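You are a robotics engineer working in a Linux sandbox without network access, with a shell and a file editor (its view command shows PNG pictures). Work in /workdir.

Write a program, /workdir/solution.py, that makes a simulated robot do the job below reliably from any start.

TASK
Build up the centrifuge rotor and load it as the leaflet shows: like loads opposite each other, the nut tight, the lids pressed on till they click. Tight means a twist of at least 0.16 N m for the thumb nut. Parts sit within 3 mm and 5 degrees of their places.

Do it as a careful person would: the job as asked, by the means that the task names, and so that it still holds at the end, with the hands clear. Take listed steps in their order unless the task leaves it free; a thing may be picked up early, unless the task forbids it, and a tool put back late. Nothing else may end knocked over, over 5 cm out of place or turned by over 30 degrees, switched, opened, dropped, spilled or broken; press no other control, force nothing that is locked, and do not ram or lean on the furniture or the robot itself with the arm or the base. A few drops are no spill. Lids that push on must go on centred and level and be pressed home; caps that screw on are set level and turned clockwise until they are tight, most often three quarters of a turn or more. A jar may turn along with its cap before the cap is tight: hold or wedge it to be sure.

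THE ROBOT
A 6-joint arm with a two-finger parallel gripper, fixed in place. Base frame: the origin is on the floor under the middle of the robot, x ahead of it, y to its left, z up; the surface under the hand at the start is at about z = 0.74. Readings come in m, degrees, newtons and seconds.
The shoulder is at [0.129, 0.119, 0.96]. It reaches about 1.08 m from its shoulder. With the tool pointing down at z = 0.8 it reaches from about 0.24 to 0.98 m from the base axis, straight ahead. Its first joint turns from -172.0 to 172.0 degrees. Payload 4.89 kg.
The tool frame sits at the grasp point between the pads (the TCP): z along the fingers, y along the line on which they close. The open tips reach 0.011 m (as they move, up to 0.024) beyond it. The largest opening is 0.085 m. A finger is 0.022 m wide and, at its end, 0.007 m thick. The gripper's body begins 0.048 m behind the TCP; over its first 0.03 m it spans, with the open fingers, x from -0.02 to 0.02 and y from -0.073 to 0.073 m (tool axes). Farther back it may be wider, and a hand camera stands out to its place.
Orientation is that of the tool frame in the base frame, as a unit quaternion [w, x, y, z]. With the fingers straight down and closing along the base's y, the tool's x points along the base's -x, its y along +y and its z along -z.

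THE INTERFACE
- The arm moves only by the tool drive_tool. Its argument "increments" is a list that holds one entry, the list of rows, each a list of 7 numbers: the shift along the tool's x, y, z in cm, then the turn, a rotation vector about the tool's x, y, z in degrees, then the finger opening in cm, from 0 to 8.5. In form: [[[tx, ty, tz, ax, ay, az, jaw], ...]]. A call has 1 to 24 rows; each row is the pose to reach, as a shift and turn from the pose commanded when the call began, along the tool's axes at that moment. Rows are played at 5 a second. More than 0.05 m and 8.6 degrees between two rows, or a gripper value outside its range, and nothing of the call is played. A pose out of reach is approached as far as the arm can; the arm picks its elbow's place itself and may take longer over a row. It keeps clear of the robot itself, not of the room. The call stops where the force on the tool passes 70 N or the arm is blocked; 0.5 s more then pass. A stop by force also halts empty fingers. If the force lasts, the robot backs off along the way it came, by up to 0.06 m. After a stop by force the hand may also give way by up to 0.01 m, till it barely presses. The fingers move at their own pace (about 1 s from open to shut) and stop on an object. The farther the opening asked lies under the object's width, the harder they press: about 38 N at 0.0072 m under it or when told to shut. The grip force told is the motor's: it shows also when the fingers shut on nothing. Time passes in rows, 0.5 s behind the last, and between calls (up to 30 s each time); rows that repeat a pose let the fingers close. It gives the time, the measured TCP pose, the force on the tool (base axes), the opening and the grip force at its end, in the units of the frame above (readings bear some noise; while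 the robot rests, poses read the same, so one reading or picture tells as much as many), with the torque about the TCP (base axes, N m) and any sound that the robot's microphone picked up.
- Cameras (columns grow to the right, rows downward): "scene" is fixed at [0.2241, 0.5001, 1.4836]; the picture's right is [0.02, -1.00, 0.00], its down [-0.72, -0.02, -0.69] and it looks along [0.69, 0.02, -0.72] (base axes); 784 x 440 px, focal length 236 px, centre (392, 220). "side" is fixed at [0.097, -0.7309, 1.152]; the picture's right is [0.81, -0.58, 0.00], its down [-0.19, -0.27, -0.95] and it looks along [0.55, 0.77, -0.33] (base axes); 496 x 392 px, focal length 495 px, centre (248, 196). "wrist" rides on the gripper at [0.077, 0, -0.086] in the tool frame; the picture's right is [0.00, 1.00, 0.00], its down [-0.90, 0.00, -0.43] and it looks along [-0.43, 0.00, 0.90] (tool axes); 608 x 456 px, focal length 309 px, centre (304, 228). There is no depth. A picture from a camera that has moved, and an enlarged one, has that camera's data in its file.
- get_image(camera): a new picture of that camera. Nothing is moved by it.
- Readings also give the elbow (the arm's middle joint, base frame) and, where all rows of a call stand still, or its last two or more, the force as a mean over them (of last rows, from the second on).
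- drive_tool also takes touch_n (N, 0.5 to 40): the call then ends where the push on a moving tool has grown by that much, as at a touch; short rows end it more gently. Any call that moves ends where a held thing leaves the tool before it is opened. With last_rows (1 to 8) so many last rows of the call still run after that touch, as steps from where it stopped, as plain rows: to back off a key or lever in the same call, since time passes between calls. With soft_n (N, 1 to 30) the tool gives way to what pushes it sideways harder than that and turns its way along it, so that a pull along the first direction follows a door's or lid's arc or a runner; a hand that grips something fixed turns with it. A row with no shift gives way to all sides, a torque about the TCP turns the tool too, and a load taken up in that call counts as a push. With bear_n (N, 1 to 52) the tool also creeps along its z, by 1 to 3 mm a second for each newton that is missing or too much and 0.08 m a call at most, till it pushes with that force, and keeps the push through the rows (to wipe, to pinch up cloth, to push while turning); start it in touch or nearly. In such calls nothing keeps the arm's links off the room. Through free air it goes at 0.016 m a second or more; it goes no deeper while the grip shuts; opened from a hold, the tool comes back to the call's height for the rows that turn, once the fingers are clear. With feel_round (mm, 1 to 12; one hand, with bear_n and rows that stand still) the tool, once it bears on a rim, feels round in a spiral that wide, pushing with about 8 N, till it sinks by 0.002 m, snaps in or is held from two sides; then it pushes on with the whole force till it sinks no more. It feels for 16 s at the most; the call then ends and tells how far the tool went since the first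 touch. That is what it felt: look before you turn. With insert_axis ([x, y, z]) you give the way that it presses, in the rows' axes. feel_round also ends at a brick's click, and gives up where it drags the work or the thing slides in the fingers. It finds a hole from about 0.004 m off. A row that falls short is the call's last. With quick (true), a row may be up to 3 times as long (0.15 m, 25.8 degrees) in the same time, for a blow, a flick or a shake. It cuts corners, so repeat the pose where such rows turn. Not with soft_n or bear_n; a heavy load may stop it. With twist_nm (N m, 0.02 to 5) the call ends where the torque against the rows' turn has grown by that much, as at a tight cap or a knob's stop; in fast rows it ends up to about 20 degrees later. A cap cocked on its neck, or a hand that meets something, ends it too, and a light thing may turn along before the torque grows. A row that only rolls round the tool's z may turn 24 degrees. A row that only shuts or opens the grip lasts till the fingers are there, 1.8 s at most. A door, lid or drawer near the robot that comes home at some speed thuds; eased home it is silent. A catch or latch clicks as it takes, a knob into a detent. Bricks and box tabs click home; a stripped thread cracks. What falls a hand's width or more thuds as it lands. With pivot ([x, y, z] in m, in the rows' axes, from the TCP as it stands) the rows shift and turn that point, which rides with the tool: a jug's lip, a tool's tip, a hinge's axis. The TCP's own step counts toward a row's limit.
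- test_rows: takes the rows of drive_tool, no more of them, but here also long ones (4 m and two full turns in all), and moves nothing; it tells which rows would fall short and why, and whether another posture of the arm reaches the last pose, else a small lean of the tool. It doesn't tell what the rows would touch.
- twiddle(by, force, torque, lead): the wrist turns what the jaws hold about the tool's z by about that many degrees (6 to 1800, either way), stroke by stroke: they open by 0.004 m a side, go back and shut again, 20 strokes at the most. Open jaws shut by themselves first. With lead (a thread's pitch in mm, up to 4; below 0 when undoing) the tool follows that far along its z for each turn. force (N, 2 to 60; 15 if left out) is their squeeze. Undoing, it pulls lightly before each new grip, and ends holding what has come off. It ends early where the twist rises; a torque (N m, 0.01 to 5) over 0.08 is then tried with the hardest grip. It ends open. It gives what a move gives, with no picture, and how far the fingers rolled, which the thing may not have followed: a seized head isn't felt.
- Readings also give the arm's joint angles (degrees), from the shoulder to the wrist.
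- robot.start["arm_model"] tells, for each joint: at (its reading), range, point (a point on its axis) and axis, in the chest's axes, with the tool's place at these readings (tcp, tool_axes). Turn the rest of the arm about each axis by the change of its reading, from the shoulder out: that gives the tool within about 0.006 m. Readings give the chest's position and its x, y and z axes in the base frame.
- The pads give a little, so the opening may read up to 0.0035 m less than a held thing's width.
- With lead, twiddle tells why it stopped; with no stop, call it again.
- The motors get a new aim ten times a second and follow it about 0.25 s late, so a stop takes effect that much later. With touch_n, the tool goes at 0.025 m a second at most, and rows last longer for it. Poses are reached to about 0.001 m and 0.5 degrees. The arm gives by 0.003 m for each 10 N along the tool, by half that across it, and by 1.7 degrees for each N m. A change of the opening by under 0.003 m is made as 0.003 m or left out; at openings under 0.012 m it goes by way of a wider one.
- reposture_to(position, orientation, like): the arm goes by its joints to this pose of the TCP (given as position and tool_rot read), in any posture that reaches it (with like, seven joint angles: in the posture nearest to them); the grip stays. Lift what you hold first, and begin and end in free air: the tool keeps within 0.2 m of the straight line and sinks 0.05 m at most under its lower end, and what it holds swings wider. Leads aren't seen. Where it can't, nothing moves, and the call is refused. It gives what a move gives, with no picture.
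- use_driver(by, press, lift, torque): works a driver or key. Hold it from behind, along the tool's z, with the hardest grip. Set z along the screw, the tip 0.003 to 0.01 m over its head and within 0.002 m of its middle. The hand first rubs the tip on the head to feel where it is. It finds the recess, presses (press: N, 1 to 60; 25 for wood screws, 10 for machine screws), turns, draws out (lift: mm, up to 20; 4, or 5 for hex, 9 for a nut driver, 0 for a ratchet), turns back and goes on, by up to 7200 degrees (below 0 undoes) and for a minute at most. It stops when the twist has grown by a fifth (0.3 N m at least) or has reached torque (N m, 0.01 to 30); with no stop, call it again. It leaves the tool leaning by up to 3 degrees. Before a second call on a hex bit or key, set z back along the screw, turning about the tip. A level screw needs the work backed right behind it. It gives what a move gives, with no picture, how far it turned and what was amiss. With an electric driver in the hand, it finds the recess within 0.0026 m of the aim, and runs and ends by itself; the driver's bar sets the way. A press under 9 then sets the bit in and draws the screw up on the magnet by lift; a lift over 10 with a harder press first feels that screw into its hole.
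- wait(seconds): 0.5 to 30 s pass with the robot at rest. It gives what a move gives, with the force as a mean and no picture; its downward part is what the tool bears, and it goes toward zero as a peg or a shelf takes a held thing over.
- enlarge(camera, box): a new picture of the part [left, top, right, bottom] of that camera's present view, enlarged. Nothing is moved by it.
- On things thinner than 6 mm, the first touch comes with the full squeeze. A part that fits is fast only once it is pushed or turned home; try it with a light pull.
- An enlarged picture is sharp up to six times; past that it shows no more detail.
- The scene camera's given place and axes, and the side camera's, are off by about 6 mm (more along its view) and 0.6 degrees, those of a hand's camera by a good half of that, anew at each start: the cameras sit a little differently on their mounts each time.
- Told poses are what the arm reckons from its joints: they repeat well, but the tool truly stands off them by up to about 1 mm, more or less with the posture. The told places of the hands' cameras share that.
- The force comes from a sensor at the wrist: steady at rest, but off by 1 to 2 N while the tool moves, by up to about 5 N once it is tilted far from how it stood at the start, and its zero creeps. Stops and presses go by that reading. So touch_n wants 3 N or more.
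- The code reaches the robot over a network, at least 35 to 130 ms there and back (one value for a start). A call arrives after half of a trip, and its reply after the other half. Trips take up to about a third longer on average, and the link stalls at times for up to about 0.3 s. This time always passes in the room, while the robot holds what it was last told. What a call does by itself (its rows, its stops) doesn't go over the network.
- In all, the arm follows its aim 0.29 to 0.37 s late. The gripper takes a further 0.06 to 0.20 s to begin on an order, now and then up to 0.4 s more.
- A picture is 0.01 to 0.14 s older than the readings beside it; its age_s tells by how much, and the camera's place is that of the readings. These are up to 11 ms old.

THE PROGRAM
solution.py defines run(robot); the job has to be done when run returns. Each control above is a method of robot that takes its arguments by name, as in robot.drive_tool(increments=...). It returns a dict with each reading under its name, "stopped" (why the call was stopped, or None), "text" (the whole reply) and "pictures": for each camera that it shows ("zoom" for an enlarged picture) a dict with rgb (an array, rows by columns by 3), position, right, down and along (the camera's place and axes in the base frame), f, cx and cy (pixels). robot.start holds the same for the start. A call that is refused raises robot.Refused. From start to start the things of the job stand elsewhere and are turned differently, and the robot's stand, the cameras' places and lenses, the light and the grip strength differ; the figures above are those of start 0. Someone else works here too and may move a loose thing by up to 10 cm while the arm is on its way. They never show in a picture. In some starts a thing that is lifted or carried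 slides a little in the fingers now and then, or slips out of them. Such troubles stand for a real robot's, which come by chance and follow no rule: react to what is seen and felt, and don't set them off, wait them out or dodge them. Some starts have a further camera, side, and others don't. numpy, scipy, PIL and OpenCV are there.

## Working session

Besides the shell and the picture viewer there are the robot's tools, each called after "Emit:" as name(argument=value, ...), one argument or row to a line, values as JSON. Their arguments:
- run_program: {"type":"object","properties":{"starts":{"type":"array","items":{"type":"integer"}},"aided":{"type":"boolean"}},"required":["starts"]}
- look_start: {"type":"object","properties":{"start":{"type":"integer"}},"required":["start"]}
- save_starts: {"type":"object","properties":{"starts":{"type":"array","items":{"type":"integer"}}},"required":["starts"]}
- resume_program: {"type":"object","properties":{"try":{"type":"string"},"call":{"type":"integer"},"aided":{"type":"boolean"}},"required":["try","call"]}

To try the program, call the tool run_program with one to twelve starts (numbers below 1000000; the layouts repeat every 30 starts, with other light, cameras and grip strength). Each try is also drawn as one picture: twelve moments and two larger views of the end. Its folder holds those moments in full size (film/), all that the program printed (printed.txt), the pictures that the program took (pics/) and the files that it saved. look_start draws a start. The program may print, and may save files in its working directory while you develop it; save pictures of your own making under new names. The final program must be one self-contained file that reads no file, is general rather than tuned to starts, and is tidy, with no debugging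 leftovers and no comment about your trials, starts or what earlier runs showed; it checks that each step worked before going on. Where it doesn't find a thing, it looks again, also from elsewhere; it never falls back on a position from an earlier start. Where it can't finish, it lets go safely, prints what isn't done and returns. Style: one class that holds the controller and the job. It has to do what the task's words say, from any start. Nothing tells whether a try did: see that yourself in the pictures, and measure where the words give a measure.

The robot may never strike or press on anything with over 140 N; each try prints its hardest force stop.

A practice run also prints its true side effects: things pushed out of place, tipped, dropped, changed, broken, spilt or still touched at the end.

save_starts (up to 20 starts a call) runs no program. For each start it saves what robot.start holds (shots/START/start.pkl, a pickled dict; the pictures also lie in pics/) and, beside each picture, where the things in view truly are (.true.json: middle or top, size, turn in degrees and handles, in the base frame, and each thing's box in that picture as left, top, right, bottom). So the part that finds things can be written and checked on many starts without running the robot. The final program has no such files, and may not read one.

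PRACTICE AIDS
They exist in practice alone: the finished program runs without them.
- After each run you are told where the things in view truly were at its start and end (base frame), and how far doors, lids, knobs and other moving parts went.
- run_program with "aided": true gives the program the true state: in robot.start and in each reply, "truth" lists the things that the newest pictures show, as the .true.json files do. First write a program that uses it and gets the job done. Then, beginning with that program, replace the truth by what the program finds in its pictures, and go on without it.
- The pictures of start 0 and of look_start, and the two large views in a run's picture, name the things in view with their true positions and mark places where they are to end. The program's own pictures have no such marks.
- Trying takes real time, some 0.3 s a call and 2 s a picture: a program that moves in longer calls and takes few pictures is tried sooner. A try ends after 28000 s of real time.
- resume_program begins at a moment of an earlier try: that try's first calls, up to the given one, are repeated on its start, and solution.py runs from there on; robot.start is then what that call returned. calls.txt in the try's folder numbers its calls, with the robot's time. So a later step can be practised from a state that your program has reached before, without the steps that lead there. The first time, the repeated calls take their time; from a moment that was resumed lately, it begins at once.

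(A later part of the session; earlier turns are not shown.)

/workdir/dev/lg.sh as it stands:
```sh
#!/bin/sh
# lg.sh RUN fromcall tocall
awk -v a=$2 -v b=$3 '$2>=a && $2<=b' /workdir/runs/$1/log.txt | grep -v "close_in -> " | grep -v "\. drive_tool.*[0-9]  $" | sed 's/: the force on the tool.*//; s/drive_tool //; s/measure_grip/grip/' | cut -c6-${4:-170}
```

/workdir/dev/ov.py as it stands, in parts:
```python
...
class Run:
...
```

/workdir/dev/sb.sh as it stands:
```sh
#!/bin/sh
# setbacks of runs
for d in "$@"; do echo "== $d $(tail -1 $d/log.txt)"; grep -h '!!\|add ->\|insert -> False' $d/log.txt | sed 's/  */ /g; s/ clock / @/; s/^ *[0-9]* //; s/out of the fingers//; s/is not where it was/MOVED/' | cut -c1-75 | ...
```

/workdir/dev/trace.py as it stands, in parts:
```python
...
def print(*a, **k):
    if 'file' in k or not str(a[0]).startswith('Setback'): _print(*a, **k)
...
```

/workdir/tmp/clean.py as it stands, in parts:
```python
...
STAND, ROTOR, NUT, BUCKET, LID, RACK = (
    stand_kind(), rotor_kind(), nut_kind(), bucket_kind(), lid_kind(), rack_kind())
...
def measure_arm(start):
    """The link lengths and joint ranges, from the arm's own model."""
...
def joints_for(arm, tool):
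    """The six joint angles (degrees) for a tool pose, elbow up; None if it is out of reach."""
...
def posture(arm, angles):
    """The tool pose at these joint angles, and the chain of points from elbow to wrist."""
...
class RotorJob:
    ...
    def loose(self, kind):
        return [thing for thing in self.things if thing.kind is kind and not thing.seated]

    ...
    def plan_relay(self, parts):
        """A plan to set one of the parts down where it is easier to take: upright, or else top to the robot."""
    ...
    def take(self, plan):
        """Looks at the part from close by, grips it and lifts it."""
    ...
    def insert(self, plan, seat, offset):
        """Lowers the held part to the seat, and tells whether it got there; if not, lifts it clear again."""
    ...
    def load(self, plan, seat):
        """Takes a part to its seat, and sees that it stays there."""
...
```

Emit:
run_program(
  starts=[9,10,12,14,15,16],
)

```text
start 9: the program ran to its end; ended at 1216 s after 649 calls; force stops 0; side effects: none; picture: runs/017_start9/film.png
truly, at the start (base frame, m): rotor stand middle [0.481, 0.293, 0.787], turned -89.0 degrees; centrifuge rotor middle [0.548, 0.568, 0.758], turned 89.0 degrees; rotor bucket middle [0.353, 0.451, 0.773], turned 0.0 degrees; tube adapter middle [0.324, 0.246, 0.776], turned 81.0 degrees; culture tube middle [0.452, 0.084, 0.795], turned -68.0 degrees; culture tube middle [0.471, 0.038, 0.795], turned -68.0 degrees; rotor bucket middle [0.295, 0.552, 0.773], turned 17.0 degrees; tube adapter middle [0.296, -0.119, 0.776], turned 22.0 degrees; culture tube middle [0.5, 0.104, 0.795], turned -68.0 degrees; culture tube middle [0.519, 0.057, 0.795], turned -68.0 degrees; rotor bucket middle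 [0.447, 0.44, 0.773], turned -172.0 degrees; tube adapter middle [0.379, -0.136, 0.776], turned 96.0 degrees; specimen bottle middle [0.676, 0.0, 0.79], turned 64.0 degrees; rotor bucket middle [0.396, 0.534, 0.773], turned 20.0 degrees; tube adapter middle [0.311, 0.16, 0.776], turned -122.0 degrees; specimen bottle middle [0.617, 0.176, 0.79], turned -47.0 degrees
truly, at the end (base frame, m): rotor stand middle [0.481, 0.293, 0.787], turned -89.0 degrees; centrifuge rotor middle [0.481, 0.293, 0.804], turned 91.0 degrees; rotor bucket middle [0.48, 0.359, 0.785], turned 1.0 degrees; tube adapter middle [0.415, 0.291, 0.792], turned 91.0 degrees; culture tube middle [0.547, 0.281, 0.812], turned -30.0 degrees; culture tube middle [0.547, 0.306, 0.812], turned 44.0 degrees; rotor bucket middle [0.482, 0.227, 0.785], turned 1.0 degrees; tube adapter middle [0.547, 0.294, 0.792], turned 91.0 degrees; culture tube middle [0.413, 0.303, 0.812], turned 10.0 degrees; culture tube middle [0.414, 0.278, 0.812], turned -12.0 degrees; rotor bucket middle [0.547, 0.294, 0.785], turned -89.0 degrees; tube adapter middle [0.482, 0.226, 0.792], turned -179.0 degrees; specimen bottle middle [0.482, 0.225, 0.812], turned 85.0 degrees; rotor bucket middle [0.416, 0.292, 0.785], turned 91.0 degrees; tube adapter middle [0.48, 0.36, 0.792], turned -179.0 degrees; specimen bottle middle [0.48, 0.36, 0.812], turned -29.0 degrees
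The rotor is built up and loaded.

start 10: the program ran to its end; ended at 940 s after 526 calls; force stops 0; side effects: cf bucket0 on the floor; picture: runs/017_start10/film.png
truly, at the start (base frame, m): rotor stand middle [0.643, 0.134, 0.787], turned 17.0 degrees; centrifuge rotor middle [0.698, 0.364, 0.758], turned -93.0 degrees; rotor bucket middle [0.461, 0.336, 0.773], turned 97.0 degrees; tube adapter middle [0.508, -0.082, 0.776], turned -92.0 degrees; culture tube middle [0.664, -0.04, 0.795], turned -90.0 degrees; culture tube middle [0.664, -0.09, 0.795], turned -90.0 degrees; rotor bucket middle [0.467, 0.556, 0.773], turned 84.0 degrees; tube adapter middle [0.593, -0.106, 0.776], turned 90.0 degrees; culture tube middle [0.716, -0.04, 0.795], turned -90.0 degrees; culture tube middle [0.716, -0.09, 0.795], turned -90.0 degrees; rotor bucket middle [0.524, 0.337, 0.773], turned -91.0 degrees; tube adapter middle [0.796, -0.148, 0.776], turned -127.0 degrees; specimen bottle middle [0.615, -0.373, 0.79], turned -14.0 degrees; rotor bucket middle [0.587, 0.55, 0.773], turned -6.0 degrees; tube adapter middle [0.536, -0.221, 0.776], turned 131.0 degrees; specimen bottle middle [0.816, -0.252, 0.79], turned 169.0 degrees
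truly, at the end (base frame, m): rotor stand middle [0.643, 0.134, 0.787], turned 17.0 degrees; centrifuge rotor middle [0.643, 0.134, 0.804], turned -73.0 degrees; rotor bucket middle [-0.205, 0.214, 0.02], turned -38.0 degrees; tube adapter middle [0.508, -0.082, 0.776], turned -92.0 degrees; culture tube middle [0.664, -0.04, 0.795], turned -90.0 degrees; culture tube middle [0.664, -0.09, 0.795], turned -90.0 degrees; rotor bucket middle [0.58, 0.114, 0.785], turned -73.0 degrees; tube adapter middle [0.593, -0.106, 0.776], turned 90.0 degrees; culture tube middle [0.716, -0.04, 0.795], turned -90.0 degrees; culture tube middle [0.716, -0.09, 0.795], turned -90.0 degrees; rotor bucket middle [0.663, 0.072, 0.785], turned -163.0 degrees; tube adapter middle [0.796, -0.148, 0.776], turned -127.0 degrees; specimen bottle middle [0.615, -0.373, 0.79], turned -14.0 degrees; rotor bucket middle [0.706, 0.154, 0.785], turned -73.0 degrees; tube adapter middle [0.536, -0.221, 0.776], turned 131.0 degrees; specimen bottle middle [0.816, -0.252, 0.79], turned 169.0 degrees
Not fitted: 1 x bucket, 2 x blue adapter, 2 x yellow adapter, 4 x tube, 2 x bottle, 4 x lid.

start 12: the program ran to its end; ended at 931 s after 507 calls; force stops 0; side effects: none; picture: runs/017_start12/film.png
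truly, at the start (base frame, m): rotor stand middle [0.587, 0.331, 0.787], turned -94.0 degrees; centrifuge rotor middle [0.646, 0.619, 0.758], turned -97.0 degrees; rotor bucket middle [0.388, 0.553, 0.773], turned -169.0 degrees; tube adapter middle [0.516, -0.099, 0.776], turned 91.0 degrees; culture tube middle [0.689, 0.182, 0.795], turned -107.0 degrees; culture tube middle [0.674, 0.134, 0.795], turned -107.0 degrees; rotor bucket middle [0.486, 0.587, 0.773], turned 9.0 degrees; tube adapter middle [0.571, 0.166, 0.776], turned 47.0 degrees; culture tube middle [0.738, 0.168, 0.795], turned -107.0 degrees; culture tube middle [0.724, 0.12, 0.795], turned -107.0 degrees; rotor bucket middle [0.424, 0.249, 0.773], turned 52.0 degrees; tube adapter middle [0.43, 0.336, 0.776], turned 54.0 degrees; specimen bottle middle [0.485, 0.047, 0.79], turned -106.0 degrees; rotor bucket middle [0.43, 0.674, 0.773], turned -37.0 degrees; tube adapter middle [0.577, 0.076, 0.776], turned 86.0 degrees; specimen bottle middle [0.486, -0.005, 0.79], turned -32.0 degrees
truly, at the end (base frame, m): rotor stand middle [0.587, 0.331, 0.787], turned -94.0 degrees; centrifuge rotor middle [0.587, 0.331, 0.804], turned -94.0 degrees; rotor bucket middle [0.653, 0.327, 0.785], turned -94.0 degrees; tube adapter middle [0.653, 0.327, 0.792], turned -94.0 degrees; culture tube middle [0.654, 0.34, 0.812], turned -27.0 degrees; culture tube middle [0.521, 0.35, 0.812], turned -50.0 degrees; rotor bucket middle [0.521, 0.337, 0.785], turned 86.0 degrees; tube adapter middle [0.521, 0.337, 0.792], turned 86.0 degrees; culture tube middle [0.52, 0.325, 0.812], turned -110.0 degrees; culture tube middle [0.653, 0.314, 0.812], turned -82.0 degrees; rotor bucket middle [0.592, 0.397, 0.785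], turned -4.0 degrees; tube adapter middle [0.582, 0.266, 0.792], turned -4.0 degrees; specimen bottle middle [0.582, 0.267, 0.812], turned -32.0 degrees; rotor bucket middle [0.582, 0.265, 0.785], turned -4.0 degrees; tube adapter middle [0.592, 0.398, 0.792], turned 176.0 degrees; specimen bottle middle [0.592, 0.397, 0.812], turned 2.0 degrees
Not fitted: 4 x lid.

start 14: the program ran to its end; ended at 1087 s after 912 calls; force stops 0; side effects: none; picture: runs/017_start14/film.png
truly, at the start (base frame, m): rotor stand middle [0.681, 0.089, 0.787], turned -75.0 degrees; centrifuge rotor middle [0.798, 0.49, 0.758], turned -157.0 degrees; rotor bucket middle [0.595, 0.535, 0.773], turned 126.0 degrees; tube adapter middle [0.493, -0.064, 0.776], turned -110.0 degrees; culture tube middle [0.732, -0.114, 0.795], turned -97.0 degrees; culture tube middle [0.726, -0.163, 0.795], turned -97.0 degrees; rotor bucket middle [0.763, 0.263, 0.773], turned -49.0 degrees; tube adapter middle [0.511, 0.092, 0.776], turned -58.0 degrees; culture tube middle [0.783, -0.12, 0.795], turned -97.0 degrees; culture tube middle [0.777, -0.17, 0.795], turned -97.0 degrees; rotor bucket middle [0.567, 0.332, 0.773], turned 145.0 degrees; tube adapter middle [0.605, -0.081, 0.776], turned 34.0 degrees; specimen bottle middle [0.682, -0.295, 0.79], turned 159.0 degrees; rotor bucket middle [0.507, 0.192, 0.773], turned -32.0 degrees; tube adapter middle [0.615, -0.163, 0.776], turned 161.0 degrees; specimen bottle middle [0.651, -0.243, 0.79], turned 76.0 degrees
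truly, at the end (base frame, m): rotor stand middle [0.681, 0.089, 0.787], turned -75.0 degrees; centrifuge rotor middle [0.798, 0.49, 0.758], turned -157.0 degrees; rotor bucket middle [0.595, 0.535, 0.773], turned 126.0 degrees; tube adapter middle [0.493, -0.064, 0.776], turned -110.0 degrees; culture tube middle [0.732, -0.114, 0.795], turned -97.0 degrees; culture tube middle [0.726, -0.163, 0.795], turned -97.0 degrees; rotor bucket middle [0.763, 0.263, 0.773], turned -49.0 degrees; tube adapter middle [0.511, 0.092, 0.776], turned -58.0 degrees; culture tube middle [0.783, -0.12, 0.795], turned -97.0 degrees; culture tube middle [0.777, -0.17, 0.795], turned -97.0 degrees; rotor bucket middle [0.567, 0.332, 0.773], turned 145.0 degrees; tube adapter middle [0.605, -0.081, 0.776], turned 34.0 degrees; specimen bottle middle [0.682, -0.295, 0.79], turned 159.0 degrees; rotor bucket middle [0.507, 0.192, 0.773], turned -32.0 degrees; tube adapter middle [0.615, -0.163, 0.776], turned 161.0 degrees; specimen bottle middle [0.651, -0.243, 0.79], turned 76.0 degrees
Not fitted: 1 x rotor, 1 x nut, 4 x bucket, 2 x blue adapter, 2 x yellow adapter, 4 x tube, 2 x bottle, 4 x lid.

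start 15: the program ran to its end; ended at 1113 s after 603 calls; force stops 0; side effects: none; picture: runs/017_start15/film.png
truly, at the start (base frame, m): rotor stand middle [0.56, 0.308, 0.787], turned 92.0 degrees; centrifuge rotor middle [0.702, 0.606, 0.758], turned -157.0 degrees; rotor bucket middle [0.464, 0.466, 0.773], turned 118.0 degrees; tube adapter middle [0.438, 0.129, 0.776], turned 156.0 degrees; culture tube middle [0.715, 0.137, 0.795], turned -102.0 degrees; culture tube middle [0.705, 0.088, 0.795], turned -102.0 degrees; rotor bucket middle [0.512, 0.604, 0.773], turned -157.0 degrees; tube adapter middle [0.675, -0.077, 0.776], turned -82.0 degrees; culture tube middle [0.766, 0.126, 0.795], turned -102.0 degrees; culture tube middle [0.756, 0.077, 0.795], turned -102.0 degrees; rotor bucket middle [0.733, 0.432, 0.773], turned -152.0 degrees; tube adapter middle [0.532, 0.045, 0.776], turned -3.0 degrees; specimen bottle middle [0.598, 0.097, 0.79], turned 169.0 degrees; rotor bucket middle [0.444, 0.708, 0.773], turned -107.0 degrees; tube adapter middle [0.852, -0.174, 0.776], turned 154.0 degrees; specimen bottle middle [0.744, 0.217, 0.79], turned -166.0 degrees
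truly, at the end (base frame, m): rotor stand middle [0.56, 0.308, 0.787], turned 92.0 degrees; centrifuge rotor middle [0.56, 0.308, 0.804], turned -178.0 degrees; rotor bucket middle [0.558, 0.374, 0.785], turned 2.0 degrees; tube adapter middle [0.494, 0.306, 0.792], turned -88.0 degrees; culture tube middle [0.492, 0.318, 0.812], turned -8.0 degrees; culture tube middle [0.494, 0.293, 0.812], turned -100.0 degrees; rotor bucket middle [0.626, 0.311, 0.785], turned -88.0 degrees; tube adapter middle [0.626, 0.311, 0.792], turned 92.0 degrees; culture tube middle [0.628, 0.299, 0.812], turned -117.0 degrees; culture tube middle [0.627, 0.324, 0.812], turned -3.0 degrees; rotor bucket middle [0.563, 0.242, 0.785], turned -178.0 degrees; tube adapter middle [0.558, 0.373, 0.792], turned 2.0 degrees; specimen bottle middle [0.558, 0.373, 0.812], turned -172.0 degrees; rotor bucket middle [0.495, 0.306, 0.785], turned -88.0 degrees; tube adapter middle [0.563, 0.242, 0.792], turned -178.0 degrees; specimen bottle middle [0.563, 0.24, 0.812], turned -160.0 degrees
The rotor is built up and loaded.

start 16: the program ran to its end; ended at 1114 s after 912 calls; force stops 0; side effects: none; picture: runs/017_start16/film.png
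truly, at the start (base frame, m): rotor stand middle [0.703, 0.246, 0.787], turned -79.0 degrees; centrifuge rotor middle [0.783, 0.646, 0.758], turned 23.0 degrees; rotor bucket middle [0.545, 0.13, 0.773], turned -101.0 degrees; tube adapter middle [0.456, 0.039, 0.776], turned 2.0 degrees; culture tube middle [0.664, 0.06, 0.795], turned -90.0 degrees; culture tube middle [0.664, 0.01, 0.795], turned -90.0 degrees; rotor bucket middle [0.515, 0.71, 0.773], turned 170.0 degrees; tube adapter middle [0.48, -0.019, 0.776], turned -6.0 degrees; culture tube middle [0.716, 0.06, 0.795], turned -90.0 degrees; culture tube middle [0.716, 0.01, 0.795], turned -90.0 degrees; rotor bucket middle [0.725, 0.425, 0.773], turned -111.0 degrees; tube adapter middle [0.564, 0.039, 0.776], turned 70.0 degrees; specimen bottle middle [0.829, 0.086, 0.79], turned 74.0 degrees; rotor bucket middle [0.544, 0.541, 0.773], turned 18.0 degrees; tube adapter middle [0.544, 0.224, 0.776], turned 29.0 degrees; specimen bottle middle [0.605, -0.041, 0.79], turned -138.0 degrees
truly, at the end (base frame, m): rotor stand middle [0.703, 0.246, 0.787], turned -79.0 degrees; centrifuge rotor middle [0.783, 0.646, 0.758], turned 23.0 degrees; rotor bucket middle [0.545, 0.13, 0.773], turned -101.0 degrees; tube adapter middle [0.456, 0.039, 0.776], turned 2.0 degrees; culture tube middle [0.664, 0.06, 0.795], turned -90.0 degrees; culture tube middle [0.664, 0.01, 0.795], turned -90.0 degrees; rotor bucket middle [0.515, 0.71, 0.773], turned 170.0 degrees; tube adapter middle [0.48, -0.019, 0.776], turned -6.0 degrees; culture tube middle [0.716, 0.06, 0.795], turned -90.0 degrees; culture tube middle [0.716, 0.01, 0.795], turned -90.0 degrees; rotor bucket middle [0.725, 0.425, 0.773], turned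 -111.0 degrees; tube adapter middle [0.564, 0.039, 0.776], turned 70.0 degrees; specimen bottle middle [0.829, 0.086, 0.79], turned 74.0 degrees; rotor bucket middle [0.544, 0.541, 0.773], turned 18.0 degrees; tube adapter middle [0.544, 0.224, 0.776], turned 29.0 degrees; specimen bottle middle [0.605, -0.041, 0.79], turned -138.0 degrees
Not fitted: 1 x rotor, 1 x nut, 4 x bucket, 2 x blue adapter, 2 x yellow adapter, 4 x tube, 2 x bottle, 4 x lid.
```

```bash
cd /workdir; W=900 sh dev/sb.sh runs/017_*
```

```text
== runs/017_start10 1663  526  END clock 940.3 cpu 388 rss 606 MB
178 !! travel the bucket slipped  @425.5;

== runs/017_start12 1394  507  END clock 931.2 cpu 158 rss 559 MB
132 !! travel the bucket slipped  @366.1;146 add -> bucket[468.7 578.8 0.0|7 t0.0] q0.57 r0.30;464 !! take the arm did not get there @870.6;467 !! travel the arm did not get there @875.7;470 !! travel the arm did not get there @880.2;473 !! travel the arm did not get there @885.0;476 !! travel the arm did not get there @889.9;479 !! travel the arm did not get there @894.0;482 !! travel the arm did not get there @898.0;485 !! travel the arm did not get there @901.6;488 !! travel the arm did not get there @905.5;491 !! travel the arm did not get there @909.6;494 !! travel the arm did not get there @914.1;497 !! travel the arm did not get there @917.9;500 !! travel the arm did not get there @922.2;503 !! travel the arm did not get there @926.1;506 !! travel the arm did not get there @930.3;

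== runs/017_start14 1549  912  END clock 1086.6 cpu 268 rss 382 MB
57 !! calibrate too few parts are in view @53.5;122 !! calibrate too few parts are in view @130.0;179 !! calibrate too few parts are in view @199.9;244 !! calibrate too few parts are in view @272.9;301 !! calibrate too few parts are in view @341.5;366 !! calibrate too few parts are in view @412.2;423 !! calibrate too few parts are in view @481.1;488 !! calibrate too few parts are in view @569.1;545 !! calibrate too few parts are in view @649.1;610 !! calibrate too few parts are in view @723.8;667 !! calibrate too few parts are in view @793.9;732 !! calibrate too few parts are in view @864.4;789 !! calibrate too few parts are in view @933.9;854 !! calibrate too few parts are in view @1002.9;911 !! calibrate too few parts are in view @1070.8;

== runs/017_start15 1734  603  END clock 1113.0 cpu 128 rss 553 MB

== runs/017_start16 1519  912  END clock 1114.1 cpu 252 rss 379 MB
57 !! calibrate too few parts are in view @56.9;122 !! calibrate too few parts are in view @131.7;179 !! calibrate too few parts are in view @202.7;244 !! calibrate too few parts are in view @276.8;301 !! calibrate too few parts are in view @347.4;366 !! calibrate too few parts are in view @420.0;423 !! calibrate too few parts are in view @487.5;488 !! calibrate too few parts are in view @577.6;545 !! calibrate too few parts are in view @660.0;610 !! calibrate too few parts are in view @737.1;667 !! calibrate too few parts are in view @810.4;732 !! calibrate too few parts are in view @884.0;789 !! calibrate too few parts are in view @956.5;854 !! calibrate too few parts are in view @1027.7;911 !! calibrate too few parts are in view @1098.0;

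== runs/017_start9 1801  649  END clock 1216.2 cpu 153 rss 557 MB
198 !! travel the bucket slipped  @476.3;212 add -> bucket[352.0 456.2 -0.0|177 t0.0] q0.50 r0.25;267 !! take the blue adapter did not come between the fingers @601.9;281 add -> blue adapter[295.1 -117.4 -0.0|22 t0.0] q0.71 r0.40;
```

```bash
cd /workdir; sh dev/lg.sh 017_start10 168 200 260; echo; sh dev/lg.sh 017_start12 455 474 400; echo; sh dev/lg.sh 017_start9 255 285 200; echo;  sh dev/lg.sh 017_start12 125 134 260;  sh dev/lg.sh 017_start9 190 199 260
```

```text
 168     confirm -> bucket q0.85 [705.4 154.3 11.6|-73 t0.0] (-0.0 -0.3 -0.0|-0.0 0.0 -0.2) #25
 168     occupy -> seat err (-0.0 -0.3 -0.0|-0.0 0.0 -0.2)
 168  advance ======== bucket 4 clock 411.1
 169    plan -> cost 3.1 (hold 2.5 w58 take 0.0 o76 lean 0 leave 0.6 o66 lean 0) [461.2 336.5 0.0|96 t0.0]
 173      confirm -> bucket q0.82 [460.7 336.0 -0.0|97 t0.1] (0.2 0.0 -0.0|-0.1 -0.0 0.3) #28
 177     take -> width 58.0 clock 424.1
 178       . drive z 223.2 [0.0, -0.2, -0.2] [0.01, -0.01, 0.0] 0.0484 stopped in row 5: the held thing left the tool; the commande 
 178       !! travel the bucket slipped out of the fingers clock 425.5
 178  advance ======== bucket 4 clock 425.5
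 178   search [0.465 0.332 0.919]
 179    . drive z 223.2 [-0.4, 0.5, -0.3] [-0.08, -0.07, 0.0] 0.0484  {'heard': 'thud'}
 192    revise -> missing ['bucket']
 192    survey 

 457     confirm -> bottle q0.64 [592.2 396.5 21.1|116 t0.0] (-1.6 0.9 0.0|0.0 -0.0 0.0) #137
 457     occupy -> seat err (0.0 -1.8 0.0|0.0 0.0 120.0)
 457  advance ======== lid 16 clock 855.5
 457    plan -> none
 458    plan -> cost 9.1 (hold 1.5 w60 take 5.5 o78 lean 62 leave 2.1 o74 lean 29) [424.2 35.4 23.6|-150 t92.6]
 462     confirm -> lid q0.65 [424.0 35.1 23.5|-150 t92.6] (0.5 -0.1 -0.4|-0.0 -0.0 -0.0) #139
 464     . drive 5 z 40.7 [0.6, -0.8, 0.0] [0.03, 0.01, 0.06] 0.0781  {'out of reach, approached as far as the arm can': "row 5 (row 5: the arm would meet the robot's body; short by 0.003 m and 0.0 degrees)"}
 464     !! take the arm did not get there clock 870.6
 464  advance ======== lid 16 clock 870.6
 464    plan -> none
 465     . test_rows {'would fall short': "row 1, 2, 3, 4, 5, 6, 7 (row 1: the arm would meet the robot's body; short by 0.069 m and 0.0 degrees; another posture of the ar
 466    plan -> cost 9.2 (hold 1.5 w60 take 4.7 o78 lean 47 leave 3.0 o74 lean 45) [424.0 35.1 23.5|-150 t92.6]
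 467      . drive z 42.1 [0.3, -0.4, 0.6] [0.07, 0.03, 0.07] 0.0781  {'out of reach, approached as far as the arm can': "row 1 (row 1: the arm would meet the robot's body; short by 0.039 m and 0.0 degrees)"}
 467      !! travel the arm did not get there clock 875.7
 467  advance ======== lid 16 clock 875.7
 467    plan -> none
 468     . test_rows {'would fall short': "row 1, 2, 3, 4, 5, 6, 7 (row 1: the arm would meet the robot's body; short by 0.068 m and 0.0 degrees; another posture of the ar
 469    plan -> cost 9.2 (hold 1.5 w60 take 4.7 o78 lean 47 leave 3.0 o74 lean 45) [424.0 35.1 23.5|30 t92.6]
 470      . drive z 42.0 [0.2, -0.8, 0.4] [0.08, 0.01, 0.1] 0.0781  {'out of reach, approached as far as the arm can': "row 1 (row 1: the arm would meet the robot's body; short by 0.04 m and 0.0 degrees)"}
 470      !! travel the arm did not get there clock 880.2
 470  advance ======== lid 16 clock 880.2
 470    plan -> none
 471     . test_rows {'would fall short': "row 1, 2, 3, 4, 5, 6, 7 (row 1: the arm would meet the robot's body; short by 0.068 m and 0.0 degrees; another posture of the ar
 472    plan -> cost 9.2 (hold 1.5 w60 take 4.7 o78 lean 47 leave 3.0 o74 lean 45) [424.0 35.1 23.5|30 t92.6]
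 473      . drive z 42.0 [0.2, -1.0, 0.8] [0.12, 0.03, 0.11] 0.0781  {'out of reach, approached as far as the arm can': "row 1 (row 1: the arm would meet the robot's body; short by 0.04 m and 0.0 degrees)"}
 473      !! travel the arm did not get there clock 885.0
 473  advance ======== lid 16 clock 885.0
 473    plan -> none
 474     . test_rows {'would fall short': "row 1, 2, 3, 4, 5, 6, 7 (row 1: the arm would meet the robot's body; short by 0.068 m and 0.0 degrees; another posture of the ar

 257     confirm -> blue adapter q0.88 [413.0 292.1 15.2|91 t0.0] (0.3 1.5 0.0|-0.0 -0.0 0.0) #63
 257     occupy -> seat err (0.3 1.5 0.0|-0.0 -0.0 0.0)
 257  advance ======== blue adapter 7 clock 584.8
 258    plan -> cost 4.4 (hold 2.0 w33 take 2.2 o51 lean 0 leave 0.1 o41 lean 0) [296.3 -120.4 0.0|22 t0.0]
 262      confirm -> blue adapter q0.94 [296.1 -119.6 -0.0|22 t0.0] (0.1 -0.2 -0.0|-0.0 0.0 0.0) #66
 267      !! take the blue adapter did not come between the fingers clock 601.9
 267  advance ======== blue adapter 7 clock 601.9
 267   search [ 0.296 -0.12   0.776]
 281     confirm -> stand q0.13 [481.0 294.0 -0.0|2 t0.0] (-0.7 1.5 0.0|0.0 0.0 1.5) #67
 281     confirm -> yellow adapter q0.36 [310.3 159.6 0.0|58 t0.0] (-0.1 0.2 0.0|0.0 -0.0 0.2) #70
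 281     add -> blue adapter[295.1 -117.4 -0.0|22 t0.0] q0.71 r0.40
 281    revise -> missing []
 281  advance ======== blue adapter 7 clock 619.7
 282    plan -> cost 4.8 (hold 1.0 w33 take 2.4 o51 lean 14 leave 1.3 o41 lean 15) [295.1 -117.4 -0.0|22 t0.0]

 127      confirm -> bucket q0.83 [486.3 587.3 -0.0|9 t0.0] (-0.5 -0.1 -0.0|0.0 -0.0 -0.1) #18
 131     take -> width 40.0 clock 364.3
 132       . drive z 225.9 [1.0, 0.1, -0.2] [0.0, 0.18, 0.01] 0.03 stopped in row 5: the held thing left the tool; the commande {'heard': 'thud'}
 132       !! travel the bucket slipped out of the fingers clock 366.1
 132  advance ======== bucket 2 clock 366.1
 132   search [0.489 0.579 0.919]
 193      confirm -> bucket q0.85 [352.6 451.6 -0.0|0 t0.0] (0.3 0.1 -0.0|-0.0 -0.0 0.1) #38
 197     take -> width 40.0 clock 474.9
 198       . drive z 225.3 [0.3, -1.1, -0.3] [0.13, 0.07, -0.01] 0.03 stopped in row 4: the held thing left the tool; the commande 
 198       !! travel the bucket slipped out of the fingers clock 476.3
 198  advance ======== bucket 5 clock 476.3
 198   search [0.353 0.453 0.918]
```

View /workdir/runs/017_start10/film.png

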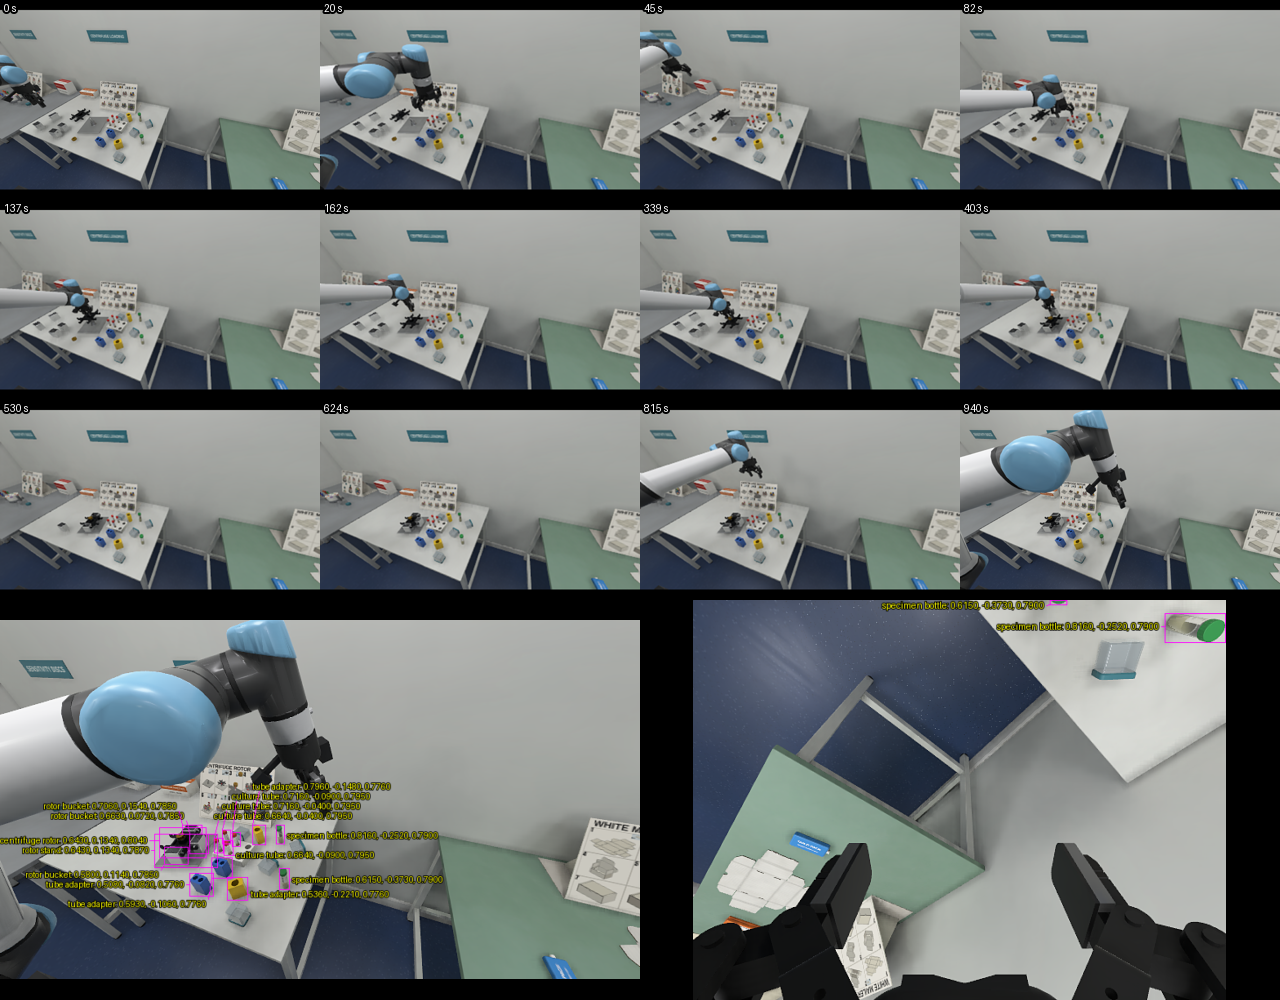

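```bash
cd /workdir; cat > tmp/rep.py <<'E'
import sys,pickle
r=pickle.load(open('/workdir/runs/%s/rec.pkl'%sys.argv[1],'rb'))
for i in range(int(sys.argv[2]),int(sys.argv[3])+1):
    n,kw,rep=r['replies'][i-1]
    if rep=='refused': print(i,n,'refused'); continue
    print(i,n,len(kw['increments'][0]) if 'increments' in kw else '',{k:v for k,v in kw.items() if k!='increments'},*[rep.get(k,'') for k in ('clock','position','force','grip_width','grip_force','joint angles','heard')],(rep.get('stopped') or '')[:int(sys.argv[4]) if len(sys.argv)>4 else 80])
E
python tmp/rep.py 017_start10 174 180 300; python tmp/rep.py 017_start9 262 267; python tmp/rep.py 017_start12 458 467; python - <<'E'
import pickle
r=pickle.load(open('/workdir/runs/017_start12/rec.pkl','rb'))
print(r['replies'][464][2]['text']); print(r['start']['arm_model']); print(r['replies'][463][2]['text'])
E
```

```text
174 drive_tool 3 {'touch_n': 5} 418.1 [0.4605, 0.3361, 0.8632] [-0.1, -0.8, 0.6] 0.0764 0.0 [25.2, 15.7, 0.0, 116.6, 132.5, 90.1, 18.2]  
175 drive_tool 12 {'touch_n': 5} 421.2 [0.4607, 0.3362, 0.8169] [-0.2, -0.2, 0.4] 0.0764 0.0 [25.2, 20.8, 0.0, 118.8, 139.8, 90.1, 18.2]  
176 drive_tool 2 {} 422.9 [0.4607, 0.3362, 0.8171] [-0.4, -0.9, 0.9] 0.058 27.9 [25.2, 20.8, 0.0, 118.8, 139.7, 90.1, 18.2]  
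177 drive_tool 3 {} 424.1 [0.4599, 0.3361, 0.8569] [-0.2, -0.2, -1.8] 0.058 27.9 [25.2, 16.3, 0.0, 117.0, 133.5, 90.1, 18.2]  
178 drive_tool 15 {} 425.5 [0.4651, 0.3323, 0.9632] [0.0, -0.2, -0.2] 0.0484 0.1 [24.5, 7.6, 0.0, 109.2, 116.9, 90.0, 19.0]  stopped in row 5: the held thing left the tool; the commanded pose is now the measured one
179 drive_tool 1 {} 426.4 [0.4652, 0.3323, 0.9632] [-0.4, 0.5, -0.3] 0.0484 0.1 [24.5, 7.6, 0.0, 109.2, 116.9, 90.0, 19.0] thud 
180 drive_tool 2 {} 428.0 [0.4652, 0.3323, 0.9632] [-0.2, 0.0, -0.1] 0.0851 0.1 [24.5, 7.6, 0.0, 109.2, 116.9, 90.0, 19.0]  
262 enlarge  {'camera': 'wrist', 'box': [206, 137, 399, 282]}        
263 drive_tool 3 {'touch_n': 5} 593.9 [0.2957, -0.1197, 0.8805] [-0.1, -0.3, 0.0] 0.0508 0.1 [-57.3, -28.3, 0.0, 150.9, 122.4, 90.1, -78.6]  
264 drive_tool 12 {'touch_n': 5} 597.1 [0.2961, -0.1186, 0.8356] [-0.3, -0.9, 0.3] 0.0508 0.1 [-56.9, -19.8, 0.0, 155.9, 136.2, 90.3, -78.7]  
265 drive_tool 2 {} 598.6 [0.2963, -0.1194, 0.837] [-0.9, -0.4, 2.5] 0.0232 1.5 [-57.0, -20.0, 0.0, 155.7, 135.8, 90.2, -78.8]  
266 drive_tool 2 {} 600.2 [0.2967, -0.1192, 0.8359] [-0.3, -0.5, -0.1] 0.0512 0.1 [-57.0, -19.8, 0.0, 155.8, 136.1, 90.2, -78.8]  
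267 drive_tool 5 {} 601.9 [0.2963, -0.119, 0.8907] [-0.6, -0.1, -0.5] 0.0512 0.1 [-57.0, -29.8, 0.0, 149.9, 120.1, 90.2, -78.7]  
458 test_rows 12 {}        
459 drive_tool 20 {} 865.4 [0.3747, 0.1197, 0.8995] [0.8, -0.3, 0.6] 0.0781 0.0 [34.6, 10.0, 0.0, 144.3, 146.2, 152.2, -80.7]  
460 get_image  {'camera': 'wrist'}        
461 drive_tool 6 {} 867.4 [0.3742, 0.1197, 0.7907] [1.1, -0.8, 0.7] 0.0781 0.0 [34.7, 34.8, 0.0, 145.0, 171.7, 152.2, -80.6]  
462 enlarge  {'camera': 'wrist', 'box': [195, 131, 414, 294]}        
463 drive_tool 3 {'touch_n': 5} 868.9 [0.3797, 0.1115, 0.7878] [0.9, -1.2, 0.3] 0.0781 0.0 [33.1, 36.8, 0.0, 145.3, 176.4, 152.6, -83.9]  
464 drive_tool 12 {'touch_n': 5} 870.6 [0.3866, 0.0993, 0.7807] [0.6, -0.8, 0.0] 0.0781 0.1 [30.7, 40.6, 0.0, 145.7, 185.3, 152.8, -89.2]  
465 test_rows 11 {}        
466 test_rows 12 {}        
467 drive_tool 21 {} 875.7 [0.3866, 0.0993, 0.7821] [0.3, -0.4, 0.6] 0.0781 0.0 [30.7, 40.3, 0.0, 145.8, 185.1, 152.8, -89.1]  
would fall short: row 1, 2, 3, 4, 5, 6, 7 (row 1: the arm would meet the robot's body; short by 0.069 m and 0.0 degrees; another posture of the arm reaches the last pose)
{'at': [-16.26, 7.54, 0.0, 96.8, 104.41, 89.98, -16.25], 'range': [[-170.0, 170.0], [-95.0, 112.0], [0.0, 0.0], [2.0, 164.0], [-66.0, 273.0], [-170.0, 170.0], [-175.0, 175.0]], 'point': [[0.06, 0.0, 0.0], [0.0986, 0.1325, 0.0], [0.0986, 0.1325, 0.0], [0.1155, -0.0089, 0.4213], [0.4801, -0.1152, 0.3243], [0.5157, 0.0067, 0.3243], [0.6118, -0.0213, 0.2244]], 'axis': [[0.0, 0.0, 1.0], [0.2799, 0.96, 0.0], [0.0, 0.0, 0.0], [0.2799, 0.96, 0.0], [-0.2799, -0.96, 0.0], [-0.96, 0.2799, -0.0012], [0.0013, 0.0, -1.0]], 'slides': [False, False, False, False, False, False, False], 'tcp': [0.612, -0.0213, 0.0823], 'tool_axes': [[-1.0, 0.0002, -0.0013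], [0.0002, 1.0, 0.0], [0.0013, 0.0, -1.0]]}
clock: 870.6
position: [0.3866, 0.0993, 0.7807]
tool_rot: [0.261, 0.741, -0.424, 0.451]
force: [0.6, -0.8, 0.0]
wrist_torque: [0.03, 0.01, 0.06]
grip_width: 0.0781
grip_force: 0.1
joint angles: [30.7, 40.6, 0.0, 145.7, 185.3, 152.8, -89.2]
elbow: [0.294, 0.1472, 1.2829]
out of reach, approached as far as the arm can: row 5 (row 5: the arm would meet the robot's body; short by 0.003 m and 0.0 degrees)
joints allow a turn about the tool's z of: [120.0, 0.0]
chest position: [-0.0001, -0.0, 0.96]
chest axes: [[1.0, 0.0, 0.0], [0.0, 1.0, 0.0], [0.0, 0.0, 1.0]]
```

View /workdir/runs/017_start12/film.png

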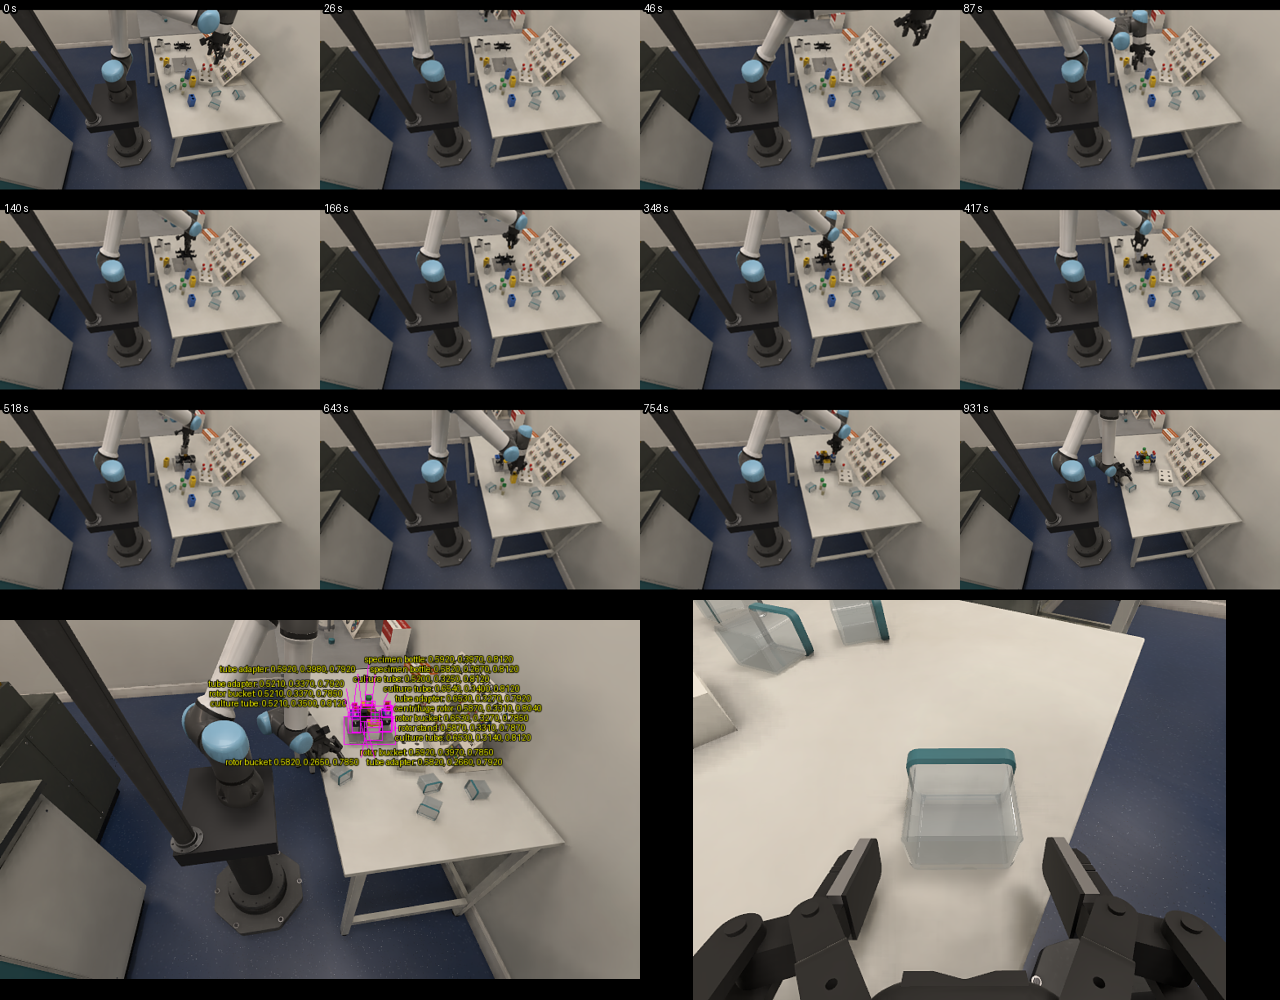

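```bash
cd /workdir; cat > tmp/t.py <<'E'
import sys; sys.path.insert(0,'dev')
from ov import *
np.set_printoptions(precision=3,suppress=True,linewidth=200)
r=Run('017_start12'); arm=measure_arm(r.rec['start']); print(arm)
for i in (459,461,463,464,467):
    a=np.delete(r.rec['replies'][i-1][2]['joint angles'],2); t,c=posture(arm,a); print(i,t[:3,3],'|',*c)
job=r.job('a457'); p=job.plan_relay(job.loose(LID)); 
for T in (p.take.high,p.take.tool): a=joints_for(arm,T); print(a,*posture(arm,a)[1])
print(r.rec['replies'][457][2])
# all replies that mention the body
import glob
for d in sorted(glob.glob('runs/01[1-7]*')):
    try: rec=pickle.load(open(d+'/rec.pkl','rb'))
    except Exception: continue
    L=rec['replies'] if isinstance(rec,dict) and 'replies' in rec else []
    m=[(i+1,x[0],str([v for k,v in x[2].items() if k.startswith('out of') or k.startswith('would')])[:110]) for i,x in enumerate(L) if isinstance(x[2],dict) and any(k.startswith('out of') or k.startswith('would') for k in x[2])]
    if m: print(d,len(m),m[:2])
E
python tmp/t.py
```

```text
namespace(foot=array([0.06, 0.  , 0.96]), side=np.float64(0.13398242999999999), upper=np.float64(0.4249677631394604), fore=np.float64(0.39196077301215604), wrist=np.float64(0.09997059319050959), hand=np.float64(0.24212039128063997), limits=array([[-170.,  170.],
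       [ -95.,  112.],
       [   2.,  164.],
       [ -66.,  273.],
       [-170.,  170.],
       [-175.,  175.]]))
459 [0.374 0.12  0.899] | [0.121 0.042 1.379] [0.261 0.138 1.025] [0.184 0.249 1.025] [0.266 0.305 1.011]
461 [0.374 0.12  0.791] | [0.259 0.138 1.309] [0.26  0.139 0.917] [0.184 0.249 0.917] [0.266 0.305 0.903]
463 [0.379 0.112 0.788] | [0.273 0.139 1.3  ] [0.261 0.131 0.909] [0.188 0.243 0.909] [0.271 0.298 0.899]
464 [0.387 0.099 0.781] | [0.298 0.141 1.283] [0.261 0.119 0.893] [0.192 0.234 0.893] [0.278 0.285 0.891]
467 [0.386 0.099 0.782] | [0.296 0.14  1.284] [0.26  0.119 0.894] [0.192 0.234 0.894] [0.278 0.285 0.893]
[ 26.052  11.721 147.702 167.688 152.288 -99.319] [0.137 0.038 1.376] [0.261 0.098 1.009] [0.202 0.219 1.009] [0.291 0.262 1.024]
[ 26.052  47.798 145.584 201.647 152.288 -99.319] [0.343 0.138 1.245] [0.261 0.098 0.864] [0.202 0.219 0.864] [0.291 0.262 0.879]
{'stopped': None, 'text': 'every row is in reach', 'every row is in reach': '', 'pictures': {}}
runs/012_start2 4 [(58, 'test_rows', "['row 3 (row 3: joint 6 at its end (1 is at the shoulder); short by 0.053 m and 64.0 degrees; another posture "), (59, 'test_rows', "['row 3 (row 3: joint 6 at its end (1 is at the shoulder); short by 0.051 m and 64.0 degrees; another posture ")]
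runs/013_start3 1 [(168, 'test_rows', "['row 3, 4, 5, 6, 7, 8 (row 3: joint 6 at its end (1 is at the shoulder); short by 0.045 m and 115.0 degrees; ")]
runs/013_start4 4 [(58, 'test_rows', "['row 3 (row 3: joint 6 at its end (1 is at the shoulder); short by 0.061 m and 67.0 degrees; another posture "), (59, 'test_rows', "['row 3 (row 3: joint 6 at its end (1 is at the shoulder); short by 0.06 m and 66.0 degrees; another posture o")]
runs/013_start5 25 [(58, 'test_rows', "['row 3 (row 3: joint 6 at its end (1 is at the shoulder); short by 0.063 m and 62.0 degrees; another posture "), (59, 'test_rows', "['row 3 (row 3: joint 6 at its end (1 is at the shoulder); short by 0.062 m and 61.0 degrees; another posture ")]
runs/015_start27 2 [(254, 'test_rows', '["row 3, 4, 5, 6, 7, 8 (row 3: the arm would meet the robot\'s body; short by 0.016 m and 13.0 degrees; another'), (255, 'test_rows', '["row 3, 4, 5, 6, 7, 8 (row 3: the arm would meet the robot\'s body; short by 0.015 m and 13.0 degrees; another')]
runs/017_start12 30 [(464, 'drive_tool', '["row 5 (row 5: the arm would meet the robot\'s body; short by 0.003 m and 0.0 degrees)"]'), (465, 'test_rows', '["row 1, 2, 3, 4, 5, 6, 7 (row 1: the arm would meet the robot\'s body; short by 0.069 m and 0.0 degrees; anoth')]
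```

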